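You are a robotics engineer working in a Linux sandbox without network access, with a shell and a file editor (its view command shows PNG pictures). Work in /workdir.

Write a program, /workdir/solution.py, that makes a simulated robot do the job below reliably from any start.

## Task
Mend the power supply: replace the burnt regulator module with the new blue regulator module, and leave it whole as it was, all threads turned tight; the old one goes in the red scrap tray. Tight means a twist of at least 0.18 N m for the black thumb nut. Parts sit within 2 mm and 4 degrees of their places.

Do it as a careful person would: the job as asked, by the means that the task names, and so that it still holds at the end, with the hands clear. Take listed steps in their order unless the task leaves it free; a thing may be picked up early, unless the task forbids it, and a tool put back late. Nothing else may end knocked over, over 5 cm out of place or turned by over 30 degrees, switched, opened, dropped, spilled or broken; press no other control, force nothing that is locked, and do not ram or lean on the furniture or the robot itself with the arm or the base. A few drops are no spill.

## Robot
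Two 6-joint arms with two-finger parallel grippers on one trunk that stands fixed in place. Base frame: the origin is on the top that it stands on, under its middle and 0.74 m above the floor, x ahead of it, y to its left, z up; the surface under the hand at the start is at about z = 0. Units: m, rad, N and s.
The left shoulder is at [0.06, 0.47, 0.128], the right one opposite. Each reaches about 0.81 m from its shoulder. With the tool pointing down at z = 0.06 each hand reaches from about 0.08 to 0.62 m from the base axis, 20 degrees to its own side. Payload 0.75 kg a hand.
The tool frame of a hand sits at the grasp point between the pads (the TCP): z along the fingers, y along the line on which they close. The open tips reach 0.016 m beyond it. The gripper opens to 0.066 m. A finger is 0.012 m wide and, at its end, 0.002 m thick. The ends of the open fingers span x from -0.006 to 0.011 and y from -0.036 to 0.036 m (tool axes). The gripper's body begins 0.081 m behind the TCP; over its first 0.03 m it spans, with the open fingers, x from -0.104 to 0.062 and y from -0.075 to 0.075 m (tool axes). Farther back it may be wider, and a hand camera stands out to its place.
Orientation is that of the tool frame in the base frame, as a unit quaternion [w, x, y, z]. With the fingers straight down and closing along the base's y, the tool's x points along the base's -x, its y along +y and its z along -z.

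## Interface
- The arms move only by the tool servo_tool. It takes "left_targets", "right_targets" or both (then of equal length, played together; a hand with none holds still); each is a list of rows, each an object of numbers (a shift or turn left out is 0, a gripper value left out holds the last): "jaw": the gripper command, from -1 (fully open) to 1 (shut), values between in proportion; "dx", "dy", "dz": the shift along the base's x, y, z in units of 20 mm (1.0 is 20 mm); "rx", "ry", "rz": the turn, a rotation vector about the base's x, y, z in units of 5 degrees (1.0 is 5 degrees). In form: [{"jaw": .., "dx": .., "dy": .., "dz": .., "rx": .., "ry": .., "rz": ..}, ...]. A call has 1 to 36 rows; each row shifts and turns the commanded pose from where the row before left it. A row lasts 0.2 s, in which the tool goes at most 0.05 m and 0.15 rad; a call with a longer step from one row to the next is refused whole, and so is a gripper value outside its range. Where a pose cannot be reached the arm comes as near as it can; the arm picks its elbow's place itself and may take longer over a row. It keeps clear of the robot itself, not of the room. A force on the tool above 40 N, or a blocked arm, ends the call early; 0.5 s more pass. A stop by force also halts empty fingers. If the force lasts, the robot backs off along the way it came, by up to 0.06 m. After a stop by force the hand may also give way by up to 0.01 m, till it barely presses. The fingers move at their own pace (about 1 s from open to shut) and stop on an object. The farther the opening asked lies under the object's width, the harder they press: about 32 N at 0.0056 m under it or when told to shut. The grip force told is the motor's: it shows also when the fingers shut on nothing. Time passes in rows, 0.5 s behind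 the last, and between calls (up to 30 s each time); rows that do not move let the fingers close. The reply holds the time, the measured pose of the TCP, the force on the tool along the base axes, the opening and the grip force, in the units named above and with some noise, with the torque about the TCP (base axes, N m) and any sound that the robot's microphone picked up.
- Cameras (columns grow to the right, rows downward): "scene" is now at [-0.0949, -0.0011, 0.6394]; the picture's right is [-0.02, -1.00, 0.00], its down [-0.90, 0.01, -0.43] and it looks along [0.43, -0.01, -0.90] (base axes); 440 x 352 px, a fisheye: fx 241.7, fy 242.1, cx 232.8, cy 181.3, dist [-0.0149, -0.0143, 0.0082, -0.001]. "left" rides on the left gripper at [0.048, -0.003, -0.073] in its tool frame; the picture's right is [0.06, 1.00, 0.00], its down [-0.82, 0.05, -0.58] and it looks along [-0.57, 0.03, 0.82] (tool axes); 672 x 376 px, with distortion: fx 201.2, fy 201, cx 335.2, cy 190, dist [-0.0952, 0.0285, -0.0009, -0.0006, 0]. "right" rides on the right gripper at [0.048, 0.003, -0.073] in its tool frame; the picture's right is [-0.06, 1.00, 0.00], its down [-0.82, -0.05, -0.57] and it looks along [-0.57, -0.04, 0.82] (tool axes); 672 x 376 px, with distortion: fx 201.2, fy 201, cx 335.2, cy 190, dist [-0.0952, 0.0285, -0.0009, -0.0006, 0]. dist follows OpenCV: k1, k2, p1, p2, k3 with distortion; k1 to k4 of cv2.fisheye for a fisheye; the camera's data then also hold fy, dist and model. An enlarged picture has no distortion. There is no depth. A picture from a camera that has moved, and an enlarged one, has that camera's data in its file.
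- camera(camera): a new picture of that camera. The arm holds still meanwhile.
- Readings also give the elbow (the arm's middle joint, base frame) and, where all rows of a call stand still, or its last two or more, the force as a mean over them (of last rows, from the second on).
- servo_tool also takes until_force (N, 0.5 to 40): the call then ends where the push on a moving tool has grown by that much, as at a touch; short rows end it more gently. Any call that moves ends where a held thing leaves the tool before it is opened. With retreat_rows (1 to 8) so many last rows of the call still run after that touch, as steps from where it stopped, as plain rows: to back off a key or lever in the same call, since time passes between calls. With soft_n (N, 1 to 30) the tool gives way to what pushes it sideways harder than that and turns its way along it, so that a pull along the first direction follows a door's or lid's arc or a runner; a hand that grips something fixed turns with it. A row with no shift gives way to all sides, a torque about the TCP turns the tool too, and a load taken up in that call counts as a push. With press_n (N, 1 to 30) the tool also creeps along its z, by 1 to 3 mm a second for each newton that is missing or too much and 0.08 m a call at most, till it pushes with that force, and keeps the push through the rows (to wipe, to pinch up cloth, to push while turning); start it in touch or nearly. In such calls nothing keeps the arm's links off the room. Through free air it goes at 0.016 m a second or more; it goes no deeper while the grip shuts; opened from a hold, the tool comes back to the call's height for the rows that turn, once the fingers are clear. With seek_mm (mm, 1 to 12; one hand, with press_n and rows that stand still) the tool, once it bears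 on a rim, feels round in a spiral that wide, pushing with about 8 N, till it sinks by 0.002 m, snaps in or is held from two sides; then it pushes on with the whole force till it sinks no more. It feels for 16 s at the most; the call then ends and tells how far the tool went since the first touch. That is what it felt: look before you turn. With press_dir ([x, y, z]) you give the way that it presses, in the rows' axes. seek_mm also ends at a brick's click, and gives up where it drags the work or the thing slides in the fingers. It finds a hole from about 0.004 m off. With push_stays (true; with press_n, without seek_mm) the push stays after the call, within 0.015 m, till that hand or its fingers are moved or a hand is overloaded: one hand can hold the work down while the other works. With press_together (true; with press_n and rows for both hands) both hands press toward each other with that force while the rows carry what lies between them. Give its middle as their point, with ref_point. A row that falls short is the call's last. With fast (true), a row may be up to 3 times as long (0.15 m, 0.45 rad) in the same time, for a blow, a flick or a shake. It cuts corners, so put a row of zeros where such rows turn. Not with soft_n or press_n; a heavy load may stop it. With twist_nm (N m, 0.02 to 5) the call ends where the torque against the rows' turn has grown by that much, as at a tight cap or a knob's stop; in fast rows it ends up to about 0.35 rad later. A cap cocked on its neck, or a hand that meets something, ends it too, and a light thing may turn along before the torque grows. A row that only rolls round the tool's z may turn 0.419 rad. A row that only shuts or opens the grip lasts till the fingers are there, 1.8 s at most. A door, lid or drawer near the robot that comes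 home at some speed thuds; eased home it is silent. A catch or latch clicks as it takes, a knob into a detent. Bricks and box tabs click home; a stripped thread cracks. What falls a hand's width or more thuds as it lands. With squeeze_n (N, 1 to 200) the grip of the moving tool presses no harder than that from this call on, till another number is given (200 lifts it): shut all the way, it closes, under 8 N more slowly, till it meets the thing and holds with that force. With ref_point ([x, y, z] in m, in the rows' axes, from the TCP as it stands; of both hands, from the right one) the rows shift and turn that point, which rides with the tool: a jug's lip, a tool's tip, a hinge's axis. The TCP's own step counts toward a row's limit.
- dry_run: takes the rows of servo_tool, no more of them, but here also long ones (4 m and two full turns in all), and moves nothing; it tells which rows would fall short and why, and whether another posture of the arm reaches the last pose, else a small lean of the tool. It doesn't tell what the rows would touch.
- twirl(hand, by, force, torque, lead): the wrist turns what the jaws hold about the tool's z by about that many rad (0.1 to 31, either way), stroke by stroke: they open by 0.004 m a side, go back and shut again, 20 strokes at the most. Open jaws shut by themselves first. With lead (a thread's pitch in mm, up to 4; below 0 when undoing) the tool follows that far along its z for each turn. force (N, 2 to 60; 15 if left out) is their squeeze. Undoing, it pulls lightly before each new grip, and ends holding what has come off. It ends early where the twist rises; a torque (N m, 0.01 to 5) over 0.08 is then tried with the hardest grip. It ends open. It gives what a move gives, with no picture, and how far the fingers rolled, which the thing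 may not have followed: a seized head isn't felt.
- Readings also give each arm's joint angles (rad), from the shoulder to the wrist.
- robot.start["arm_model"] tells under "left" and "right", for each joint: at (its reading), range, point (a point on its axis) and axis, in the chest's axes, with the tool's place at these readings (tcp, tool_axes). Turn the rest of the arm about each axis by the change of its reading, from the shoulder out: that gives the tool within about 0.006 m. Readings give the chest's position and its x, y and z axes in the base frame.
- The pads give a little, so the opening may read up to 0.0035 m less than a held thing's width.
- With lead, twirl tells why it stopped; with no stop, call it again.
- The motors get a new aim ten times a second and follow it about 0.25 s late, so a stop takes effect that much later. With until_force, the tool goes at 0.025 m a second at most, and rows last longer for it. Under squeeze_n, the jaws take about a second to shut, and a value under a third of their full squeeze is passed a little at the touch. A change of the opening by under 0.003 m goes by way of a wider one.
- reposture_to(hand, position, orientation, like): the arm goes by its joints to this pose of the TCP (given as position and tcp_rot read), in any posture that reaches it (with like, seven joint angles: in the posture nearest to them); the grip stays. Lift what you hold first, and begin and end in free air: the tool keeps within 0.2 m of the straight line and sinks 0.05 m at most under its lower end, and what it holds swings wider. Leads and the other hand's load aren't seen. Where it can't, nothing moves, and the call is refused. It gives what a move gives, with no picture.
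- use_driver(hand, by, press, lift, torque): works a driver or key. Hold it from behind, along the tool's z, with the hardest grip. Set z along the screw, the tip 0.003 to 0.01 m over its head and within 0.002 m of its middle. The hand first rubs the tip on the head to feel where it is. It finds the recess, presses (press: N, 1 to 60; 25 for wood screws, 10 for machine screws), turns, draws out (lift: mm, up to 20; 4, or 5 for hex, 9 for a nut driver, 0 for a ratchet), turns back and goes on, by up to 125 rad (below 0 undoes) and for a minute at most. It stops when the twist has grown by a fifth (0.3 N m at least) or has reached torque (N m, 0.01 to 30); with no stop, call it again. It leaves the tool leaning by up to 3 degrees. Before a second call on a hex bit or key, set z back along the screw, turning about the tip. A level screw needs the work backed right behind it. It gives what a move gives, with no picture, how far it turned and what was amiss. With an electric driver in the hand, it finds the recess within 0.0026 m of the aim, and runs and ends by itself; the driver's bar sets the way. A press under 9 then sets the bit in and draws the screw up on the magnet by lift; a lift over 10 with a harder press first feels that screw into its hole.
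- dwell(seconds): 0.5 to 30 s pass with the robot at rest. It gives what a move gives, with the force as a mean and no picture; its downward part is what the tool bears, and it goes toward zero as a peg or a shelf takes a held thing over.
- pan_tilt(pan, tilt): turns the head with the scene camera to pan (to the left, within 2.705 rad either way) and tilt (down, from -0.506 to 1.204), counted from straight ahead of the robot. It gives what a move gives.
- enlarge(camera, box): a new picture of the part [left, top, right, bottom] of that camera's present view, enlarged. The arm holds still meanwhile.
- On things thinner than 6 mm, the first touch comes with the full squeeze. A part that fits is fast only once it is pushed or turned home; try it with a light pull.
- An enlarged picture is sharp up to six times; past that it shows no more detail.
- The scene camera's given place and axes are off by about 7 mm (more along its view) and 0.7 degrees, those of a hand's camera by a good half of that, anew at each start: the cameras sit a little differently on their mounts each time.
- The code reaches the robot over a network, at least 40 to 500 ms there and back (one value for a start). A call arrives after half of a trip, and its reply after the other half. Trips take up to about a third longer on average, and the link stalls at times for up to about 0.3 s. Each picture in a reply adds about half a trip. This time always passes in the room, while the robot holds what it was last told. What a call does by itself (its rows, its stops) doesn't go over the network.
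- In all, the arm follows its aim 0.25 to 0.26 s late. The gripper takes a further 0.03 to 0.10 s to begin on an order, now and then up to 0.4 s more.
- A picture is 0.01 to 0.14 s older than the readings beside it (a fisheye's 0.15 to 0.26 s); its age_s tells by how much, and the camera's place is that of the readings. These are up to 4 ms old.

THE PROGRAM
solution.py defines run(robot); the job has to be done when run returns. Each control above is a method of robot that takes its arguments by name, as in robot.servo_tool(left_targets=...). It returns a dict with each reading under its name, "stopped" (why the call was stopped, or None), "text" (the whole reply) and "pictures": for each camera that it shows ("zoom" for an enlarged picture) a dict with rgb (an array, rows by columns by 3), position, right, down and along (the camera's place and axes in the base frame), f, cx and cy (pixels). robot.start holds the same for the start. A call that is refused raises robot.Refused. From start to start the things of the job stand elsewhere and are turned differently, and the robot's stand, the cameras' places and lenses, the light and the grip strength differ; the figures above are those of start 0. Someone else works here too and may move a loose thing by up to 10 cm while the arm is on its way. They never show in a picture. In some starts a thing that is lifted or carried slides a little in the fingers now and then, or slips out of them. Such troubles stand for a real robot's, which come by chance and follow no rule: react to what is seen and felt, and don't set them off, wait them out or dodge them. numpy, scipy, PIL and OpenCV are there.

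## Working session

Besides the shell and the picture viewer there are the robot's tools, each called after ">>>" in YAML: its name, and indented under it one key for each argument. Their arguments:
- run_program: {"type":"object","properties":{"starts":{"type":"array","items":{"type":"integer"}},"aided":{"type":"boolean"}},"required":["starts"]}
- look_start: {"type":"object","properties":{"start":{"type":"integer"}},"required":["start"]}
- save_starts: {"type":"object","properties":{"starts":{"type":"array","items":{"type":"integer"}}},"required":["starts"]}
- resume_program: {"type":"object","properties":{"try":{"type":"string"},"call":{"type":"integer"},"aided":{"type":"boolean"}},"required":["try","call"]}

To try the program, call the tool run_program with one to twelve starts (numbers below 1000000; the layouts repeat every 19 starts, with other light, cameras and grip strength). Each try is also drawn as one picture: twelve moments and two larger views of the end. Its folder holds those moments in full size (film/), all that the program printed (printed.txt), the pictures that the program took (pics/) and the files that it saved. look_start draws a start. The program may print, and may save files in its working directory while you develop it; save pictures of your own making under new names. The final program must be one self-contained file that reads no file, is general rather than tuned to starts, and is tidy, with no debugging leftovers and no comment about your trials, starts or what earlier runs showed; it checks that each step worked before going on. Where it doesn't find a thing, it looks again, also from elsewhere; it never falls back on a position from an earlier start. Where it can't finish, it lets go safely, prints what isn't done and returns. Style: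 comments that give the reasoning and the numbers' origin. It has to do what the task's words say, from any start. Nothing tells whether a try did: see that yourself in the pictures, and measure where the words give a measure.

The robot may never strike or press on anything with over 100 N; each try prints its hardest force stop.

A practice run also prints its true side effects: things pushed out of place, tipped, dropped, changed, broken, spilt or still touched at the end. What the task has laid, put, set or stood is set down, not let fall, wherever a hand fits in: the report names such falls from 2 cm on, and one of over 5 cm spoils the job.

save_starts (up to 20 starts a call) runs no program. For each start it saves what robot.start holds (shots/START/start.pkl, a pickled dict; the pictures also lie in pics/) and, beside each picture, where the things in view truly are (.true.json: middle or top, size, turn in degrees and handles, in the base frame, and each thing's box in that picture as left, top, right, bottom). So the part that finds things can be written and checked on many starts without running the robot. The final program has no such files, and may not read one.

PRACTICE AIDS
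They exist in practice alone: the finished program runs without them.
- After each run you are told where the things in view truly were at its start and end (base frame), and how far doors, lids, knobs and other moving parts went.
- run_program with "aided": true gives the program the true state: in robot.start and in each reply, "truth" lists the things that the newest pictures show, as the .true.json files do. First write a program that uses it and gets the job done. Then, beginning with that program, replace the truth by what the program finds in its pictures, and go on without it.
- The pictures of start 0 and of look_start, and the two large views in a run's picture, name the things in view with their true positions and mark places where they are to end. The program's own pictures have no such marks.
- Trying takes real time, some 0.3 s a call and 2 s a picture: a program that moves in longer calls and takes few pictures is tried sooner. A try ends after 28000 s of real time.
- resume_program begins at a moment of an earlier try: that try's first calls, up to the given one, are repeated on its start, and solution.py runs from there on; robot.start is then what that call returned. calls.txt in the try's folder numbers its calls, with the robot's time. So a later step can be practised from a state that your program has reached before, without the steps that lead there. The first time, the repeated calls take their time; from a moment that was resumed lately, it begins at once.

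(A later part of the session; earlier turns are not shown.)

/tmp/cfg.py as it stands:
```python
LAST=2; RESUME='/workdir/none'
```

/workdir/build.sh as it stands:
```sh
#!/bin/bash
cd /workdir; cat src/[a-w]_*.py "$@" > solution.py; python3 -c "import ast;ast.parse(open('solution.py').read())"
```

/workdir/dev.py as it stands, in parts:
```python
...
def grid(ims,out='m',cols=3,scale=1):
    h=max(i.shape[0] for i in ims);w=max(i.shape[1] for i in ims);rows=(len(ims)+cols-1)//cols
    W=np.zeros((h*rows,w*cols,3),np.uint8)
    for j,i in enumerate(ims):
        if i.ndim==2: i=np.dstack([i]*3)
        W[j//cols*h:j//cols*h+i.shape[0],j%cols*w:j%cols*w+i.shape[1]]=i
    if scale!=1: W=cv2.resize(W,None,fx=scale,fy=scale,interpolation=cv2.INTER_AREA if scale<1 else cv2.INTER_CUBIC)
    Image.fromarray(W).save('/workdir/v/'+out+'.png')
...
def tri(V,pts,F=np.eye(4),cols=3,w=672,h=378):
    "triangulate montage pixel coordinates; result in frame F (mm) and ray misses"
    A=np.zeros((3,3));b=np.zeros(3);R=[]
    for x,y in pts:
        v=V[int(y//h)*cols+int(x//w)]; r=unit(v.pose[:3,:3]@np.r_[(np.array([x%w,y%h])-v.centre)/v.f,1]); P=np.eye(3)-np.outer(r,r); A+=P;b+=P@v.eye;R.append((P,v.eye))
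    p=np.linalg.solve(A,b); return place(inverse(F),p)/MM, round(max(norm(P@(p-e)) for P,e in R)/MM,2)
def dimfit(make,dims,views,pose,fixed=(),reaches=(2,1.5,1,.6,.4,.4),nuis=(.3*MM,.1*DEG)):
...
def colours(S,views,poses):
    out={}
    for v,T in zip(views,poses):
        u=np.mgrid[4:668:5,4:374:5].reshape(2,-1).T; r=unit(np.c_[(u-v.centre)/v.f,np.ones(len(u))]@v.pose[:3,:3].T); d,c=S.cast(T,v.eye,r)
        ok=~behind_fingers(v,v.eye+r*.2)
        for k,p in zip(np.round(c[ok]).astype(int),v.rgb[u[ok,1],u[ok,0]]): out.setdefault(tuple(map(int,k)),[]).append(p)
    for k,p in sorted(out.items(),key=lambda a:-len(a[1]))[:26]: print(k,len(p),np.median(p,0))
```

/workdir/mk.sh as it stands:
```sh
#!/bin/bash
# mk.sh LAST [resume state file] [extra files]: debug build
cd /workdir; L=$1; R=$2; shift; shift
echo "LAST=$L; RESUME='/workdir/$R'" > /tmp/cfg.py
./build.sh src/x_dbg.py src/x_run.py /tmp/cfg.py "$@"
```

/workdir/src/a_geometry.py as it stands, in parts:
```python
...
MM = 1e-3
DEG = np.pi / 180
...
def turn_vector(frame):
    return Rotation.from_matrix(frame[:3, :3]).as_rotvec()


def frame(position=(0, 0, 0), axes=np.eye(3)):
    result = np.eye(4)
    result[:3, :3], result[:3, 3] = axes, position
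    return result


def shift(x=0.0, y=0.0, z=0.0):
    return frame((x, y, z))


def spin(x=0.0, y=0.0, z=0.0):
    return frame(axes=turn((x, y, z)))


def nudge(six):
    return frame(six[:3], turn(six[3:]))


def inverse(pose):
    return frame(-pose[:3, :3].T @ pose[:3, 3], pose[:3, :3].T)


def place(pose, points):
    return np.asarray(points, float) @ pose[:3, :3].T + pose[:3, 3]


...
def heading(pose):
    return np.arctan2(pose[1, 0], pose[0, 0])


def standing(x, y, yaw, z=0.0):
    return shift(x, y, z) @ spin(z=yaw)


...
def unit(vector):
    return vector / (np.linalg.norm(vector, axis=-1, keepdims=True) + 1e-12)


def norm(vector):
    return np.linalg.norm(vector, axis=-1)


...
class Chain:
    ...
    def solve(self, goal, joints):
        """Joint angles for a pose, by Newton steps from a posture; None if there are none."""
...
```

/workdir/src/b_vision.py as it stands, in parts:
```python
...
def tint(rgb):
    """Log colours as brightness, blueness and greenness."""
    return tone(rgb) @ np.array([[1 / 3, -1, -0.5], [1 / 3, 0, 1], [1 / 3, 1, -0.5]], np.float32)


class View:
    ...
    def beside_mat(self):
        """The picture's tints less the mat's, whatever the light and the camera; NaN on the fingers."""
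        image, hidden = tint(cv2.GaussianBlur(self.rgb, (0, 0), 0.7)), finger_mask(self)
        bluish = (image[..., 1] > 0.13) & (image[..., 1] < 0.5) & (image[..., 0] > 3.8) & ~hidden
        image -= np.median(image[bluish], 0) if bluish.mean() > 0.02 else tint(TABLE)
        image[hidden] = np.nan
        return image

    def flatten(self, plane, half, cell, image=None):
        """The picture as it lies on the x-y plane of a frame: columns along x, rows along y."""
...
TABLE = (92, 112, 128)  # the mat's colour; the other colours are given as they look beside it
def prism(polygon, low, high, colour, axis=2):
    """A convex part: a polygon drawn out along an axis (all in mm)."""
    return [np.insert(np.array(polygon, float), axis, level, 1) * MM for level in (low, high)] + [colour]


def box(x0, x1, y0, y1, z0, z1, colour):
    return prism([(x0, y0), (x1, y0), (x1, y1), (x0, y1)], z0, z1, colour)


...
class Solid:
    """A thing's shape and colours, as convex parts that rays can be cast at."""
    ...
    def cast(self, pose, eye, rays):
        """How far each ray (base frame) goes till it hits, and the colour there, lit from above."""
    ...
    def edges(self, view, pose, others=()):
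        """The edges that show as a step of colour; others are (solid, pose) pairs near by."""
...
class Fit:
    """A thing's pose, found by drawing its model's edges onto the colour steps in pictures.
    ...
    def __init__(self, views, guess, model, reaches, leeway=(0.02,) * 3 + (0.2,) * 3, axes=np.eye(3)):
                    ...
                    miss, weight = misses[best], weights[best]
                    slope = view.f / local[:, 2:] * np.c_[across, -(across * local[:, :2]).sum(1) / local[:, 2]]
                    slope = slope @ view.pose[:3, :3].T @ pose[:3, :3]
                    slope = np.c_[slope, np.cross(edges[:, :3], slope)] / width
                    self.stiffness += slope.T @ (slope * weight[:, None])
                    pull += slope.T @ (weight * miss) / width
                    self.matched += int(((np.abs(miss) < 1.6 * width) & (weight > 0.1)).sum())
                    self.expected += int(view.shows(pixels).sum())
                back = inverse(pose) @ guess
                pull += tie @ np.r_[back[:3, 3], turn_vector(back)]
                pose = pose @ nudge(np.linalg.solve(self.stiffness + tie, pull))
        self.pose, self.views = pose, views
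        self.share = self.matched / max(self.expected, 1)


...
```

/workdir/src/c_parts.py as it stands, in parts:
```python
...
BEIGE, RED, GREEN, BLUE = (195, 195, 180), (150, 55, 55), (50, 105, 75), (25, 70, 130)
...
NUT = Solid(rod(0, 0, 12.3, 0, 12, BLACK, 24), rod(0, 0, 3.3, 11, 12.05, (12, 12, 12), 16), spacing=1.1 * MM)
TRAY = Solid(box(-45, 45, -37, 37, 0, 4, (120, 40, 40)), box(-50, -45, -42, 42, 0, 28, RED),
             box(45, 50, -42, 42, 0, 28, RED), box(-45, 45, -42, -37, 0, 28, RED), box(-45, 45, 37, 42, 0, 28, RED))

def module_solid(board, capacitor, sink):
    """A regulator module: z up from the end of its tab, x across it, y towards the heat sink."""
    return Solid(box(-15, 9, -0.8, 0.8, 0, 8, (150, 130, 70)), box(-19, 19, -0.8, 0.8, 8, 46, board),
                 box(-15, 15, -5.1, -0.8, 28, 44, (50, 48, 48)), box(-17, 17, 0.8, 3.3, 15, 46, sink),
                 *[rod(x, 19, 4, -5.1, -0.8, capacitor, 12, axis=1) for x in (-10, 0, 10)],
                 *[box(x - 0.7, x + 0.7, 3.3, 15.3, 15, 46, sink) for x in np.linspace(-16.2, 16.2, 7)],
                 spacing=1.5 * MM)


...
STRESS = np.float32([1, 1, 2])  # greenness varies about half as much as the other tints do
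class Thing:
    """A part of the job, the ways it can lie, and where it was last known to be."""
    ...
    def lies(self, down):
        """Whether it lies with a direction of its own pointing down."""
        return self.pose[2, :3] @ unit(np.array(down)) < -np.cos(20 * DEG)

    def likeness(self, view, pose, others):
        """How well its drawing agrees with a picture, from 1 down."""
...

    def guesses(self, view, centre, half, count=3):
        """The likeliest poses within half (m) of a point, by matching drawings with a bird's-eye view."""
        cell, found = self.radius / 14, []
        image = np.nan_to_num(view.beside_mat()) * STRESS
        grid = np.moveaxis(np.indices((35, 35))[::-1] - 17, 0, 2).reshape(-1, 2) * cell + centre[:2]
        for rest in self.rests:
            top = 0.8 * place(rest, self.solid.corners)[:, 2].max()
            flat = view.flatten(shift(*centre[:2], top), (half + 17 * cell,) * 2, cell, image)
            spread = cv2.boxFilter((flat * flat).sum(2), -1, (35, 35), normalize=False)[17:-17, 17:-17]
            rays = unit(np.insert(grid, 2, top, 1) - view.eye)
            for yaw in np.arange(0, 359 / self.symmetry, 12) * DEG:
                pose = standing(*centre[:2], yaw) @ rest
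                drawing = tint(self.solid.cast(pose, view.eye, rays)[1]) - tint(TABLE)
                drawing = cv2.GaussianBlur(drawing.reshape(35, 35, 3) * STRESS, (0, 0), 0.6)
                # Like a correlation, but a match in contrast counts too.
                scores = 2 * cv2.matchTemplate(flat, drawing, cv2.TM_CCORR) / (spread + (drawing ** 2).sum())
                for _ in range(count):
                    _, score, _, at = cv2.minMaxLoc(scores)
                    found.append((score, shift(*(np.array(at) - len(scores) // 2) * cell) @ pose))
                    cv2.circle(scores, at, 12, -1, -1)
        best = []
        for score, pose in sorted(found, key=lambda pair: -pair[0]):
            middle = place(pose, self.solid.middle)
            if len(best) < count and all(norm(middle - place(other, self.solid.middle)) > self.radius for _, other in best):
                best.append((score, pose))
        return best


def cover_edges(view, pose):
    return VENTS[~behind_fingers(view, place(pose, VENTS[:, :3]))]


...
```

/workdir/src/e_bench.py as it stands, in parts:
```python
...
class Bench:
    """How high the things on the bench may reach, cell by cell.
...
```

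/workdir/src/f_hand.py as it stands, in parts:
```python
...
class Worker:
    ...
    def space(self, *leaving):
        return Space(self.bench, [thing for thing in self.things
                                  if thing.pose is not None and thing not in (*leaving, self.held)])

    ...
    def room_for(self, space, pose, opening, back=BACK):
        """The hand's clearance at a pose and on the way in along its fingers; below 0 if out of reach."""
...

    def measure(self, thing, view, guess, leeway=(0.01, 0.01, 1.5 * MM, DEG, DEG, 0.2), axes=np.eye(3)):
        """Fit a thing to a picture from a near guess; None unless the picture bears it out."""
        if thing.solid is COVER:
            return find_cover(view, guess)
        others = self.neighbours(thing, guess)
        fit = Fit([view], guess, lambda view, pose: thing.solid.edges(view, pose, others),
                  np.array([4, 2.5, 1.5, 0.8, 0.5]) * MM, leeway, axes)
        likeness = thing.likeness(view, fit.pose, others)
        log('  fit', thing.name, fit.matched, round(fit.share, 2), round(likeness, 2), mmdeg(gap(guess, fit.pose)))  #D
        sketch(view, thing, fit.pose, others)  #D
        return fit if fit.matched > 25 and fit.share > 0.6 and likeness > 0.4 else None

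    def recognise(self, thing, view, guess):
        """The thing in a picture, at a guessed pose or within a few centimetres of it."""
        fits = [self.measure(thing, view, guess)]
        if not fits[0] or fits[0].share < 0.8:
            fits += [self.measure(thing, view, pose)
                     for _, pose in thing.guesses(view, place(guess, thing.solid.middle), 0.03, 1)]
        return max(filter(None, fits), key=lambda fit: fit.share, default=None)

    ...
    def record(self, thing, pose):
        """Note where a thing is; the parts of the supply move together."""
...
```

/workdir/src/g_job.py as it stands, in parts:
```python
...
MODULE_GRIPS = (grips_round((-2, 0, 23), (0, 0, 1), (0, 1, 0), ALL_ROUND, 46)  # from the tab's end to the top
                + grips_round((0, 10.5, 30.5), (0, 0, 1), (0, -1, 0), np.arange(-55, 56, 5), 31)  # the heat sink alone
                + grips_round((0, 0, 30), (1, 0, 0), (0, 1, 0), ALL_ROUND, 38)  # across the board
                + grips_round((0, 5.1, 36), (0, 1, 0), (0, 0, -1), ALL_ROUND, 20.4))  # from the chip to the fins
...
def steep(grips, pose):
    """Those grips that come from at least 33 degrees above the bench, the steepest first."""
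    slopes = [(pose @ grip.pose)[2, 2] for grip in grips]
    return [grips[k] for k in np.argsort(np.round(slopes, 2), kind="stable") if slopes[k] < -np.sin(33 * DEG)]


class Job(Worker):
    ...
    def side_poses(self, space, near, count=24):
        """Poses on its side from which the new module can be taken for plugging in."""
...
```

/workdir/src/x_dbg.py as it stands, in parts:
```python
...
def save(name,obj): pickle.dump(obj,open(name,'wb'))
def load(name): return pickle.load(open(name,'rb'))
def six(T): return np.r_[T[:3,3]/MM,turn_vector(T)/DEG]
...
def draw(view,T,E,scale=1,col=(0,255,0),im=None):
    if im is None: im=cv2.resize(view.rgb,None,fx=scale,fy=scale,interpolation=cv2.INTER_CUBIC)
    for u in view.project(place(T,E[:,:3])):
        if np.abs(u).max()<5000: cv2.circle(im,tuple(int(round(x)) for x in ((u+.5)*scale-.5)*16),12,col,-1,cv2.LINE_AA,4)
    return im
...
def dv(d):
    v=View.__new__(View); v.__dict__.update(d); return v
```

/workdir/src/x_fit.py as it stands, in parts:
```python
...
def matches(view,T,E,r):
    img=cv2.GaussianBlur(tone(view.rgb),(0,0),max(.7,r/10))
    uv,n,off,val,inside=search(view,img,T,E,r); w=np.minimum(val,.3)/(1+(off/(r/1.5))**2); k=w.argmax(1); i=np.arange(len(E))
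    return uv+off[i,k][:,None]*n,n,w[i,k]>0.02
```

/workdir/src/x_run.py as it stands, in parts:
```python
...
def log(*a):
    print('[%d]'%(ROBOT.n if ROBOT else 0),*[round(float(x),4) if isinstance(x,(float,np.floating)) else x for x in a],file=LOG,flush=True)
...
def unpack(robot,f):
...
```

```bash
cd /workdir && python3 -c "
from dev import *
grid([np.array(Image.open('runs/023_start8/f%04d_%d.jpg'%(k,j))) for k,j in ((77,0),(80,0),(126,1),(129,1))],cols=2)
"
```

```text
(no output)
```

View /workdir/v/m.png

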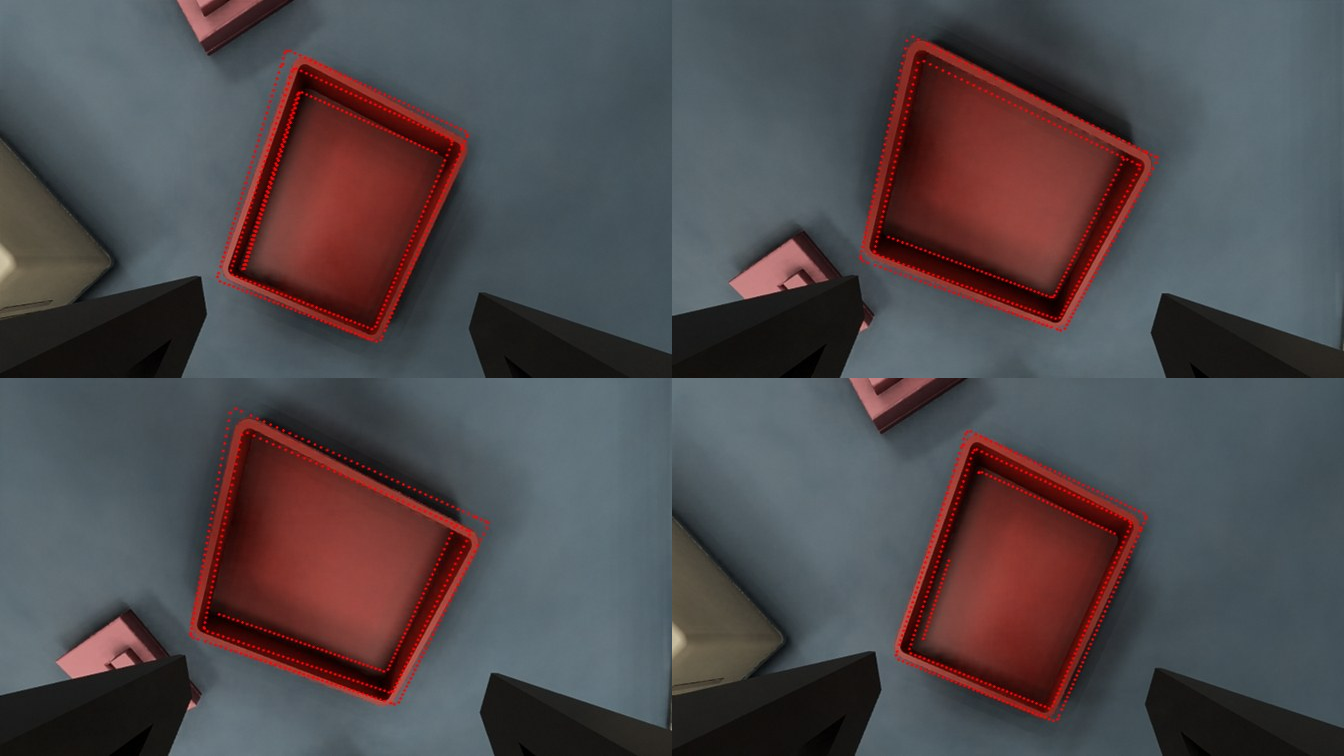

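```bash
cd /workdir && cat > t22.py <<'E'
from dev import *
D=[load('runs/023_start8/v%04d.pkl'%k) for k in (77,80,126,129)]
V=[dv(d['view']) for d in D]
def make(a,b,ia,ib,h,f):
    return Solid(box(-ia,ia,-ib,ib,0,f,(130,50,50)), box(-a,-ia,-b,b,0,h,RED), box(ia,a,-b,b,0,h,RED), box(-ia,ia,-b,-ib,0,h,RED), box(-ia,ia,ib,b,0,h,RED))
p=D[0]['pose']; p=standing(0.394,0.260,heading(p)-0.01)
d,p,P=dimfit(make,dict(a=48,b=39,ia=44,ib=35,h=28,f=4),V,p,reaches=(4,3,2,1.5,1,.6,.4))
S=make(**d)
grid([draw(v,T,S.edges(v,T),col=(0,255,0)) for v,T in zip(V,P)],cols=2)
colours(S,V,P)
E
python3 t22.py; grep -h -A8 '"red scrap tray"' shots/8/pics/000_scene.true.json | head -20
```

```text
1006 1714 [394.65 259.48  -4.78  -0.89   3.62 128.17]
a=47.8, b=38.5, ia=44.8, ib=35.5, h=32.4, f=1.2
(92, 112, 128) 27790 [81. 91. 97.]
(130, 50, 50) 4237 [119.  49.  42.]
(150, 55, 55) 902 [102.  31.  26.]
(80, 29, 29) 810 [56.5  9.   6. ]
(85, 31, 31) 655 [66. 19. 16.]
{"time_s": 0.0, "things": [{"name": "power supply chassis", "centre": [0.324, 0.06, 0.042], "size": [0.156, 0.106, 0.084], "yaw": -80.0, "tilt": 0, "foot_top_z": [0.0, 0.084]}, {"name": "power supply cover", "centre": [0.324, 0.06, 0.053], "size": [0.156, 0.106, 0.089], "yaw": -80.0, "tilt": 0, "foot_top_z": [0.008, 0.097], "box": [177, 212, 233, 260]}, {"name": "blue regulator module", "centre": [0.199, 0.243, 0.01], "size": [0.038, 0.02, 0.046], "yaw": -176.0, "tilt": 90, "foot_top_z": [0.0, 0.02], "box": [137, 268, 155, 283]}, {"name": "black thumb nut", "centre": [0.314, 0.117, 0.079], "size": [0.025, 0.025, 0.013], "yaw": -80.0, "tilt": 0, "foot_top_z": [0.073, 0.086], "box": [180, 228, 189, 235]}, {"name": "black thumb nut", "centre": [0.333, 0.003, 0.079], "size": [0.025, 0.025, 0.013], "yaw": -80.0, "tilt": 0, "foot_top_z":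 [0.073, 0.086], "box": [218, 221, 228, 228]}, {"name": "red scrap tray", "top": [0.4, 0.259, 0.004], "size": [0.09, 0.074], "yaw": 128.0}, {"name": "holding bar", "centre": [0.34, -0.423, 0.018], "size": [0.02, 0.248, 0.008], "yaw": -90.0, "tilt": 0, "foot_top_z": [0.014, 0.022], "box": [329, 197, 363, 258]}, {"name": "pink bar rest", "centre": [0.34, -0.423, 0.007], "size": [0.036, 0.25, 0.014], "yaw": -90.0, "tilt": 0, "foot_top_z": [0.0, 0.014], "box": [326, 199, 363, 261]}, {"name": "red scrap tray", "centre": [0.4, 0.259, 0.014], "size": [0.1, 0.084, 0.028], "yaw": -52.0, "tilt": 0, "foot_top_z": [0.0, 0.028], "box": [132, 205, 168, 241]}, {"name": "pink module holder", "centre": [0.285, 0.265, 0.011], "size": [0.054, 0.044, 0.021], "yaw": -90.0, "tilt": 0, "foot_top_z": [0.0, 0.021], "box": [132, 244, 153, 260]}, {"name": "computer leaflet", "centre": [0.614, -0.298, 0.133], "size": [0.42, 0.193, 0.265], "yaw": -90.0, "tilt": 0, "foot_top_z": [0.0, 0.265], "box": [242, 108, 354, 195]}, {"name": "power supply leaflet", "centre": [0.638, 0.165, 0.133], "size": [0.42, 0.193, 0.265], "yaw": -99.0, "tilt": 0, "foot_top_z": [0.0, 0.265], "box": [123, 108, 235, 197]}, {"name": "green blade fuse", "centre": [0.452, -0.172, 0.024], "size": [0.029, 0.009, 0.033], "yaw": -90.0, "tilt": 0, "foot_top_z": [0.007, 0.04]}, {"name": "program card", "centre": [0.394, -0.127, 0.044], "size": [0.1, 0.012, 0.076], "yaw": -90.0, "tilt": 2, "foot_top_z": [0.006, 0.082], "box": [247, 205, 278, 218]}, {"name": "sound card", "centre": [0.362, -0.127, 0.044], "size": [0.1, 0.012, 0.076], "yaw": -90.0, "tilt": 2, "foot_top_z": [0.006, 0.082], "box": [248, 214, 281, 227]}, {"name": "processor card", "centre": [0.33, -0.127, 0.044], "size": [0.1, 0.012, 0.076], "yaw": -90.0, "tilt": 2, "foot_top_z":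 [0.006, 0.082], "box": [248, 221, 282, 236]}]}
```

View /workdir/v/m.png

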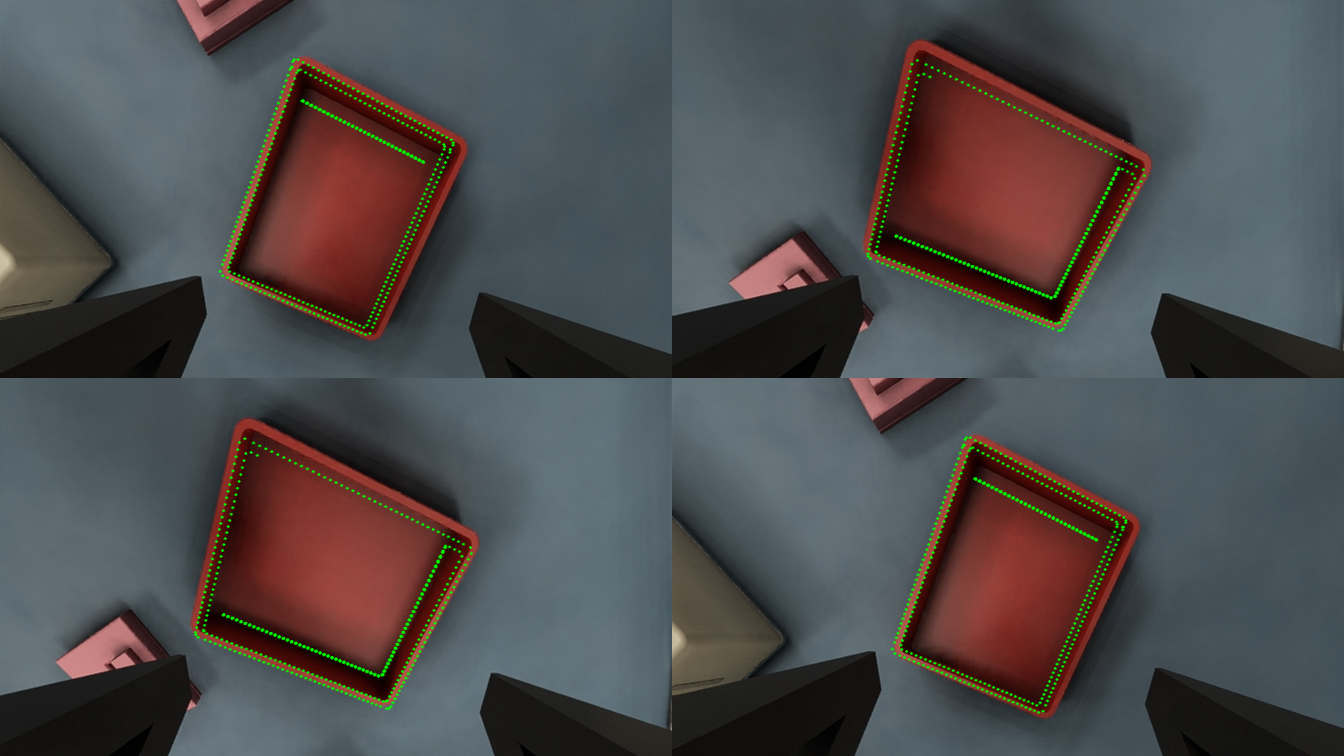

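```bash
cd /workdir && cat > t22.py <<'E'
from dev import *
D=[load('runs/023_start8/v%04d.pkl'%k) for k in (77,80,126,129)]
V=[dv(d['view']) for d in D]
F=standing(.4,.259,128*DEG)
for a,b in (((299,54),(864,254)),((468,137),(916,37)),((383,344),(1154,156)),((222,277),(1067,332)),((303,64),(873,250)),((458,141),(919,52)),((378,333),(1141,162)),((231,272),(1062,323))):
    print(tri(V,[a,b],F,cols=2))
def make(a,b,ia,ib,h,f):
    return Solid(box(-ia,ia,-ib,ib,0,f,(130,50,50)), box(-a,-ia,-b,b,0,h,RED), box(ia,a,-b,b,0,h,RED), box(-ia,ia,-b,-ib,0,h,RED), box(-ia,ia,ib,b,0,h,RED))
p=standing(0.397,0.2605,128*DEG)
d,p,P=dimfit(make,dict(a=49,b=41,ia=45,ib=37,h=28,f=4),V,p,reaches=(2,1.5,1,.6,.4))
S=make(**d)
grid([draw(v,T,S.edges(v,T),col=(0,255,0)) for v,T in zip(V,P)],cols=2)
E
python3 t22.py
```

```text
(array([52.92, 38.66, 31.59]), np.float64(0.23))
(array([ 53.24, -40.66,  30.27]), np.float64(1.9))
(array([-42.05, -42.63,  33.39]), np.float64(1.06))
(array([-42.99,  36.89,  38.47]), np.float64(0.7))
(array([49.94, 35.58, 31.86]), np.float64(0.59))
(array([ 51.24, -37.4 ,  28.09]), np.float64(1.41))
(array([-38.59, -38.65,  32.24]), np.float64(0.57))
(array([-39.56,  34.48,  36.17]), np.float64(0.59))
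1435 1915 [396.82 260.93   1.56  -0.34   0.54 127.6 ]
a=48.7, b=40.5, ia=45.4, ib=37.6, h=25.5, f=0.1
```

```bash
cd /workdir && python3 - <<'E'
import json,glob,collections
S=collections.defaultdict(set)
for f in glob.glob('shots/*/pics/000_scene.true.json'):
    for t in json.load(open(f))['things']:
        S[t['name']].add(tuple(t['size']))
for k,v in S.items(): print(k,v)
E
python3 - <<'E'
import re
p='/workdir/src/c_parts.py'; s=open(p).read()
a=s.index('TRAY = Solid('); b=s.index('def module_solid')
s=s[:a]+'''TRAY_FLOOR = 4 * MM
TRAY = Solid(box(-45.4, 45.4, -37.4, 37.4, 0, 2, (130, 50, 50)),
             *[box(*ends, 0, 27, RED) for ends in ((-48.7, -45.4, -40.6, 40.6), (45.4, 48.7, -40.6, 40.6),
                                                   (-45.4, 45.4, -40.6, -37.4), (-45.4, 45.4, 37.4, 40.6))])


'''+s[b:]
open(p,'w').write(s)
E
cat > t23.py <<'E'
from dev import *
th=Thing('t',TRAY,symmetry=2)
for k in (77,80,126,129,83,86):
    d=load('runs/023_start8/v%04d.pkl'%k); v=dv(d['view']); g=th.guesses(v,place(d['pose'],TRAY.middle),.03,1)[0][1]
    f=Fit([v],g,lambda v,p:TRAY.edges(v,p),np.array([4,2.5,1.5,.8,.5])*MM,(0.01, 0.01, 1.5 * MM, DEG, DEG, 0.2))
    print(f.matched,f.share,six(f.pose),six(g),th.likeness(v,f.pose,[]))
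E
python3 t23.py
```

```text
power supply chassis {(0.156, 0.106, 0.084)}
power supply cover {(0.156, 0.106, 0.089)}
blue regulator module {(0.038, 0.02, 0.046)}
black thumb nut {(0.025, 0.025, 0.013)}
red scrap tray {(0.1, 0.084, 0.028), (0.09, 0.074)}
serial card {(0.1, 0.012, 0.076)}
video card {(0.1, 0.012, 0.076)}
processor card {(0.1, 0.012, 0.076)}
memory card {(0.1, 0.012, 0.076)}
sound card {(0.1, 0.012, 0.076)}
program card {(0.1, 0.012, 0.076)}
pink card holder {(0.116, 0.188, 0.036)}
spacer sleeve {(0.014, 0.014, 0.081)}
green blade fuse {(0.029, 0.009, 0.033)}
holding bar {(0.02, 0.248, 0.008)}
pink bar rest {(0.036, 0.25, 0.014)}
pink module holder {(0.054, 0.044, 0.021)}
computer leaflet {(0.42, 0.193, 0.265)}
power supply leaflet {(0.42, 0.193, 0.265)}
pink peg holder {(0.132, 0.036, 0.026)}
130 0.3225806451612903 [396.22 263.67   0.86   1.92   0.71 130.3 ] [395.67 262.24   0.     0.     0.   132.  ] 0.9240803
175 0.36382536382536385 [397.21 262.89   1.09  -1.19   0.34 130.02] [396.73 262.8    0.     0.     0.   132.  ] 0.8980669
177 0.367983367983368 [396.99 262.98   0.44  -1.37   0.74 130.11] [396.75 263.19   0.     0.     0.   132.  ] 0.89518845
129 0.3200992555831266 [395.88 263.38   0.98   2.29   1.22 130.22] [395.69 262.13   0.     0.     0.   132.  ] 0.9224926
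85 0.1905829596412556 [ 270.01 -112.89    2.41   -1.07   -0.46   96.04] [ 269.82 -114.14    0.      0.      0.     96.  ] 0.7552132
81 0.19901719901719903 [ 267.27 -101.26   -0.87   -0.75   -0.04   -1.33] [266.09 -99.65   0.     0.     0.     0.  ] 0.5666582
```

```bash
cd /workdir && python3 - <<'E'
p='/workdir/src/c_parts.py'; s=open(p).read()
a=s.index('    def guesses('); b=s.index('def cover_edges')
s=s[:a]+'''    def matches(self, view, image, start, half, yaws, detail, count):
        """Scored poses within half (m) of a pose, by matching drawings with a bird's-eye view."""
        cell, border, found = self.radius / detail, round(1.2 * detail), []
        size = 2 * border + 1
        centre = place(start, self.solid.middle)
        centre[2] = 0.8 * place(start, self.solid.corners)[:, 2].max()
        flat = view.flatten(frame(centre), (half + border * cell,) * 2, cell, image)
        spread = cv2.boxFilter((flat * flat).sum(2), -1, (size, size), normalize=False)[border:-border, border:-border]
        grid = np.moveaxis(np.indices((size, size))[::-1] - border, 0, 2).reshape(-1, 2) * cell
        rays = unit(np.insert(grid, 2, 0, 1) + centre - view.eye)
        for yaw in yaws * DEG:
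            pose = frame(centre) @ spin(z=yaw) @ frame(-centre) @ start
            drawing = tint(self.solid.cast(pose, view.eye, rays)[1]) - tint(TABLE)
            drawing = cv2.GaussianBlur(drawing.reshape(size, size, 3) * STRESS, (0, 0), 0.6)
            # Like a correlation, but a match in contrast counts too.
            scores = 2 * cv2.matchTemplate(flat, drawing, cv2.TM_CCORR) / (spread + (drawing ** 2).sum())
            for _ in range(count):
                _, score, _, at = cv2.minMaxLoc(scores)
                found.append((score, shift(*(np.array(at) - len(scores) // 2) * cell) @ pose))
                cv2.circle(scores, at, detail, -1, -1)
        return found

    def guesses(self, view, centre, half, count=3):
        """The likeliest poses within half (m) of a point, however the thing lies."""
        image, yaws = np.nan_to_num(view.beside_mat()) * STRESS, np.arange(0, 359 / self.symmetry, 12)
        found = [match for rest in self.rests
                 for match in self.matches(view, image, shift(*centre[:2]) @ rest, half, yaws, 14, count)]
        best = []
        for score, pose in sorted(found, key=lambda match: -match[0]):
            middle = place(pose, self.solid.middle)
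            if len(best) < count and all(norm(middle - place(other, self.solid.middle)) > self.radius for _, other in best):
                best.append((score, pose))
        return best

    def polish(self, view, guess):
        """A guess made good to about a millimetre, from where the edges can be fitted."""
        image = np.nan_to_num(view.beside_mat()) * STRESS
        return max(self.matches(view, image, guess, 6 * MM, np.arange(-8, 9, 2), 40, 1), key=lambda match: match[0])[1]


'''+s[b:]
open(p,'w').write(s)
p='/workdir/src/f_hand.py'; s=open(p).read()
s=s.replace("fits += [self.measure(thing, view, pose)\n","fits += [self.measure(thing, view, thing.polish(view, pose))\n")
open(p,'w').write(s)
E
cat > t23.py <<'E'
from dev import *
th=Thing('t',TRAY,symmetry=2)
for k in (77,80,126,129,83,86):
    d=load('runs/023_start8/v%04d.pkl'%k); v=dv(d['view']); t=time.time(); g=th.polish(v,th.guesses(v,place(d['pose'],TRAY.middle),.03,1)[0][1]); t=time.time()-t
    f=Fit([v],g,lambda v,p:TRAY.edges(v,p),np.array([4,2.5,1.5,.8,.5])*MM,(0.01, 0.01, 1.5 * MM, DEG, DEG, 0.2))
    print(f.matched,round(f.share,2),six(f.pose),six(g),th.likeness(v,f.pose,[]),t)
E
python3 t23.py
```

```text
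237 0.59 [396.91 266.1   -0.4    1.93  -0.85 127.41] [397.29 263.86   0.     0.     0.   128.  ] 0.921265 0.11890292167663574
246 0.51 [396.8  260.95  -0.11  -0.57  -1.64 127.54] [396.73 262.8    0.     0.     0.   128.  ] 0.88214356 0.11160659790039062
256 0.53 [397.5  265.     6.15   1.85  -1.38 127.35] [396.75 263.19   0.     0.     0.   128.  ] 0.91319126 0.11690115928649902
245 0.61 [396.84 265.86  -0.57   1.91  -0.75 127.44] [397.31 263.75   0.     0.     0.   128.  ] 0.9190702 0.11318731307983398
102 0.23 [ 266.77 -116.39   -0.46   -0.01   -0.37   90.21] [ 266.57 -115.76    0.      0.      0.     90.  ] 0.769538 0.10933041572570801
122 0.3 [270.17 -92.63  -0.34  -1.08   1.07  -0.6 ] [270.95 -93.17   0.     0.     0.     0.  ] 0.5604866 0.11885380744934082
```

```bash
cd /workdir && cat >> t23.py <<'E'
ims=[]
for k in (77,80):
    d=load('runs/023_start8/v%04d.pkl'%k); v=dv(d['view']); g=standing(.397,.263,128*DEG); v.rgb=gam(v.rgb,.7)
    ims.append(draw(v,g,TRAY.edges(v,g),2)[40:720,350:1020])
grid(ims,cols=2)
E
python3 t23.py >/dev/null
```

```text
(no output)
```

View /workdir/v/m.png

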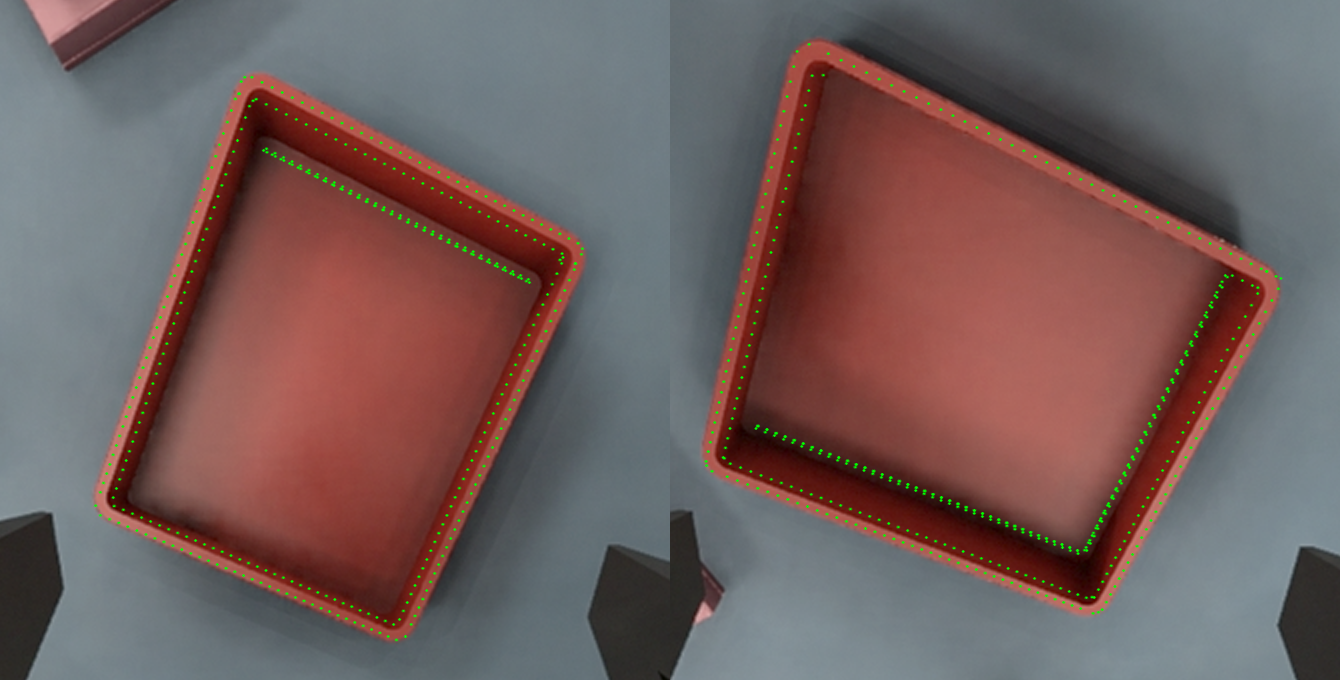

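```bash
cd /workdir && cat > t22.py <<'E'
from dev import *
D=[load('runs/023_start8/v%04d.pkl'%k) for k in (77,80,126,129)]
V=[dv(d['view']) for d in D]
def make(a,b,w,t,h,f):
    return Solid(box(-a+w+t,a-w-t,-b+w+t,b-w-t,0,f,(130,50,50)), *[prism([(s*(e-t-w),0),(s*(e-t),0),(s*e,h),(s*(e-w),h)],-o+w*ax,o-w*ax,RED,ax) for s in(-1,1) for e,o,ax in((a,b,1),(b,a,0))])
p=standing(0.397,0.263,128*DEG)
d,p,P=dimfit(make,dict(a=50,b=42,w=3,t=2,h=28,f=3),V,p,fixed=('h',),reaches=(1.5,1,.6,.4,.4))
S=make(**d)
grid([draw(v,T,S.edges(v,T),2)[40:720,350:1020] for v,T in zip(V[:2],P)],cols=2)
E
python3 t22.py
```

```text
1815 2571 [396.99 263.25  -0.97   0.23   0.14 127.59]
a=50.1, b=42.2, w=3.2, t=1.4, f=1.1
```

View /workdir/v/m.png

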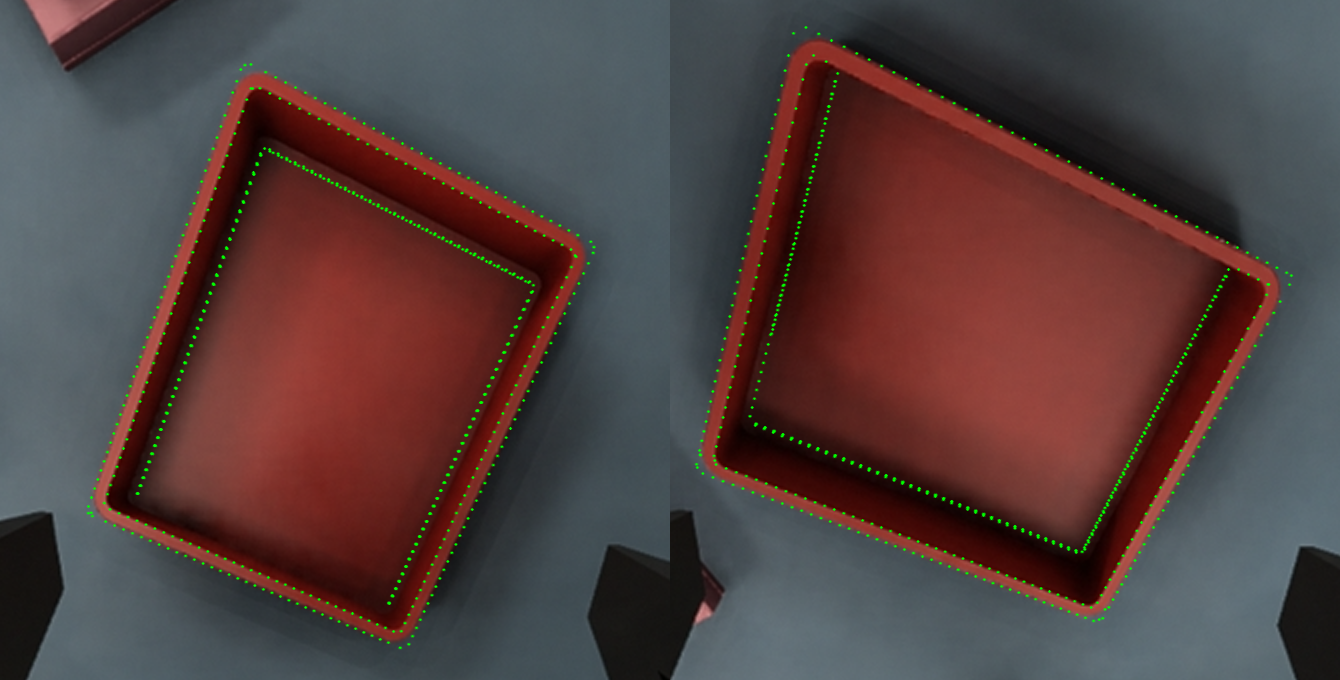

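```bash
cd /workdir && python3 - <<'E'
p='/workdir/src/c_parts.py'; s=open(p).read()
a=s.index('TRAY = Solid('); b=s.index('def module_solid')
s=s[:a]+'''TRAY = Solid(box(-47, 47, -39, 39, 0, 4, (130, 50, 50)), box(-50, -47, -42, 42, 0, 28, RED),
             box(47, 50, -42, 42, 0, 28, RED), box(-47, 47, -42, -39, 0, 28, RED), box(-47, 47, 39, 42, 0, 28, RED))


'''+s[b:]
open(p,'w').write(s)
E
python3 t23.py; ./mk.sh 2 none
```

```text
281 0.79 [396.93 263.29  -0.85   0.03   0.4  127.52] [397.1 263.9   0.    0.    0.  128. ] 0.9382033 0.11382603645324707
250 0.7 [396.98 263.18  -0.81   0.11  -0.37 127.52] [396.74 264.46   0.     0.     0.   128.  ] 0.91352916 0.10925436019897461
250 0.7 [396.91 263.65  -0.31   1.44   0.85 127.3 ] [396.76 264.84   0.     0.     0.   128.  ] 0.91080207 0.10962367057800293
346 0.73 [396.79 263.    -1.05   0.13   0.66 127.55] [397.12 263.79   0.     0.     0.   128.  ] 0.937417 0.1044316291809082
138 0.33 [ 266.96 -117.19    1.27   -1.36    0.34   90.59] [ 266.9  -117.38    0.      0.      0.     90.  ] 0.7819338 0.10401177406311035
40 0.11 [279.68 -84.98  -0.11  -0.49   0.65 163.57] [279.01 -85.05   0.     0.     0.   164.  ] 0.5272236 0.10787057876586914
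```

>>> run_program:
  starts: [8]
  aided: true

```text
start 8: the program ran to its end; ended at 143 s after 83 calls; force stops 0; side effects: none; picture: runs/024_start8/film.png
truly, at the start (base frame, m): power supply chassis middle [0.324, 0.06, 0.042], turned -80.0 degrees; power supply cover middle [0.324, 0.06, 0.053], turned -80.0 degrees; blue regulator module middle [0.199, 0.243, 0.01], turned -176.0 degrees; black thumb nut middle [0.314, 0.117, 0.079], turned -80.0 degrees; black thumb nut middle [0.333, 0.003, 0.079], turned -80.0 degrees; red scrap tray top [0.4, 0.259, 0.004], turned 128.0 degrees; holding bar middle [0.34, -0.423, 0.018], turned -90.0 degrees; pink bar rest middle [0.34, -0.423, 0.007], turned -90.0 degrees; red scrap tray middle [0.4, 0.259, 0.014], turned -52.0 degrees; pink module holder middle [0.285, 0.265, 0.011], turned -90.0 degrees; computer leaflet middle [0.614, -0.298, 0.133], turned -90.0 degrees; power supply leaflet middle [0.638, 0.165, 0.133], turned -99.0 degrees; green blade fuse middle [0.452, -0.172, 0.024], turned -90.0 degrees; program card middle [0.394, -0.127, 0.044], turned -90.0 degrees; sound card middle [0.362, -0.127, 0.044], turned -90.0 degrees; processor card middle [0.33, -0.127, 0.044], turned -90.0 degrees
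truly, at the end (base frame, m): power supply chassis middle [0.324, 0.06, 0.042], turned -80.0 degrees; power supply cover middle [0.324, 0.06, 0.053], turned -80.0 degrees; blue regulator module middle [0.199, 0.243, 0.01], turned -176.0 degrees; black thumb nut middle [0.314, 0.117, 0.079], turned -80.0 degrees; black thumb nut middle [0.333, 0.003, 0.079], turned -80.0 degrees; red scrap tray top [0.4, 0.259, 0.004], turned 128.0 degrees; pink module holder middle [0.285, 0.265, 0.011], turned -90.0 degrees; red scrap tray middle [0.4, 0.259, 0.014], turned -52.0 degrees; holding bar middle [0.34, -0.423, 0.018], turned -90.0 degrees; pink bar rest middle [0.34, -0.423, 0.007], turned -90.0 degrees; video card middle [0.266, -0.127, 0.044], turned -90.0 degrees; serial card middle [0.298, -0.127, 0.044], turned -90.0 degrees; memory card middle [0.234, -0.127, 0.044], turned -90.0 degrees; processor card middle [0.33, -0.127, 0.044], turned -90.0 degrees; sound card middle [0.362, -0.127, 0.044], turned -90.0 degrees; program card middle [0.394, -0.127, 0.044], turned -90.0 degrees
FAILED 1 turn the new module 83 Trouble('there is no room to turn the new module')
```

```bash
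cd /workdir && cat > L <<'E'
#!/bin/bash
# L run [from-call]: show a run's log
cat /workdir/runs/$1*/log.txt | awk -v n=${2:-0} '{ if (match($0,/^\[[0-9]+\]/)) c=substr($0,2,RLENGTH-2)+0; if (c>=n) print }' | sed 's/array(//g; s/  */ /g' | cut -c1-190
E
chmod +x L; ./L 024 36; cat > F <<'E'
#!/bin/bash
# F run name...: montage of overlays
cd /workdir; R=$1; shift
python3 - "$R" "$@" <<'P'
import sys,glob,cv2,numpy as np
from PIL import Image
d=glob.glob('runs/'+sys.argv[1]+'*')[0]; ims=[]
for a in sys.argv[2:]:
    n,_,k=a.partition('_'); im=np.array(Image.open(d+'/f%04d_%s.jpg'%(int(n),k or 0))); im=(255*(im/255.)**.7).astype(np.uint8); cv2.putText(im,a,(5,20),0,.6,(255,255,0),1); ims.append(im)
cols=min(2 if len(ims)<5 else 3,len(ims)); h,w=378,672; W=np.zeros((h*((len(ims)+cols-1)//cols),w*cols,3),np.uint8)
for j,i in enumerate(ims): i=i[:h,:w]; W[j//cols*h:j//cols*h+i.shape[0],j%cols*w:j%cols*w+i.shape[1]]=i
Image.fromarray(W).save('v/m.png')
P
E
chmod +x F; ls runs/024_start8
```

```text
[71] survey 10
[71] travel 0 0 15 18
[74] truth the cover [323.2 63.65 52.33] off [-0.8 3.65 -0.67] yaw -80.0
[74] candidate the scrap tray 0.94 [390.76 261.2 14. ]
[74] travel 0 0 12 18
[77] fit the scrap tray 304 0.83 0.92 [ 3.11 2.23 -6.92 0.25 -0.85 -4.54]
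[77] truth the scrap tray [393.67 263.38 7.08] off [-6.33 4.38 -6.92] yaw -52.0
[77] ===== 1 turn the new module 119.9 cpu 6.0201
[77] candidate the new module 0.87 [195.35 242.8 10.2 ]
[77] travel 0 0 15 9
[80] fit the new module 215 0.58 0.84 [ 4.67 2.78 -0.35 -0.19 -0.27 -7.45]
[80] fit the new module 216 0.58 0.84 [ 0.09 0.16 -0.36 -0.23 -0.27 0.54]
[80] travel 0 0 19 12
[83] fit the new module 269 0.64 0.88 [ 4.8 2.57 0.44 0.12 -1.43 -7.7 ]
[83] fit the new module 264 0.65 0.88 [ 0.23 -0.05 0.45 0.03 -1.15 0.33]
[83] truth the new module [197.23 244.94 10.68] off [-1.77 1.94 0.68] yaw -176.0
[83] Traceback (most recent call last):
 File "solution.py", line 1664, in run
 try: PERFORM(job,step)
 ~~~~~~~^^^^^^^^^^
 File "solution.py", line 1668, in <lambda>
 PERFORM=lambda job,step: step()
 ~~~~^^
 File "solution.py", line 1426, in turn_new_module
 raise Trouble("there is no room to turn the new module")
<run_path>.Trouble: there is no room to turn the new module

calls.txt
f0077_0.jpg
f0080_0.jpg
f0080_1.jpg
f0083_0.jpg
f0083_1.jpg
film
film.png
log.txt
pics
printed.txt
solution.py
state00.pkl
state01.pkl
survey71.pkl
v0077.pkl
v0080.pkl
v0083.pkl
```

```bash
cd /workdir && python3 - <<'E'
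p='/workdir/src/b_vision.py'; s=open(p).read()
s=s.replace('''                back = inverse(pose) @ guess
                pull += tie @ np.r_[back[:3, 3], turn_vector(back)]
                pose = pose @ nudge(np.linalg.solve(self.stiffness + tie, pull))
''','''                # Neighbouring samples err alike, so together they count as ten at the most.
                back, hold = inverse(pose) @ guess, tie * max(1, self.matched / 10)
                pull += hold @ np.r_[back[:3, 3], turn_vector(back)]
                pose = pose @ nudge(np.linalg.solve(self.stiffness + hold, pull))
''')
open(p,'w').write(s)
p='/workdir/src/f_hand.py'; s=open(p).read()
s=s.replace("leeway=(0.01, 0.01, 1.5 * MM, DEG, DEG, 0.2)","leeway=(0.02, 0.02, 0.5 * MM, 0.5 * DEG, 0.5 * DEG, 0.4)")
open(p,'w').write(s)
E
cat >> dev.py <<'E'
class Fake:
    start={}; n=0
def job_at(f):
    import glob
    return unpack(Fake(),glob.glob(f)[0])
def mapimg(job,extra=(),scale=4):
    h=np.clip(job.bench.heights/.12,0,1); im=np.dstack([(255*(1-h)).astype(np.uint8)]*3); im=cv2.resize(im,None,fx=scale,fy=scale,interpolation=0)
    px=lambda P:(((P-Bench.CORNER)[:,1::-1]/Bench.CELL+.5)*scale).astype(np.int32)
    for t in job.things:
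        if t.pose is not None: cv2.polylines(im,[cv2.convexHull(px(place(t.pose,t.solid.corners)))],True,(255,0,0))
    for P,c in extra:
        for u in px(P): cv2.circle(im,tuple(map(int,u)),1,c,-1)
    return im[::-1,::-1].copy()
E
cat > t24.py <<'E'
from dev import *
j=job_at('runs/024*/state01.pkl'); d=load('runs/024_start8/v0083.pkl'); m=j.new; j.record(m,d['pose'])
sp=j.space(m); sides=j.side_poses(sp,m.pose[:3,3]); print(len(sides),[six(s)[:2] for s in sides])
G=steep(MODULE_GRIPS,m.pose)
for g in G:
    r=j.room_for(sp,m.pose@g.pose,g.opening)
    e=[j.room_for(sp,s@g.pose,g.opening) for s in sides if (s@g.pose)[2,2]<-np.sin(33*DEG)]
    if e: print(MODULE_GRIPS.index(g),g.width,(m.pose@g.pose)[:3,2],round(r/MM),np.round(np.array(e)/MM))
grid([mapimg(j,[(np.array([s[:3,3] for s in sides]).reshape(-1,3),(0,0,255))])],cols=1)
E
python3 t24.py
```

```text
0 []
```

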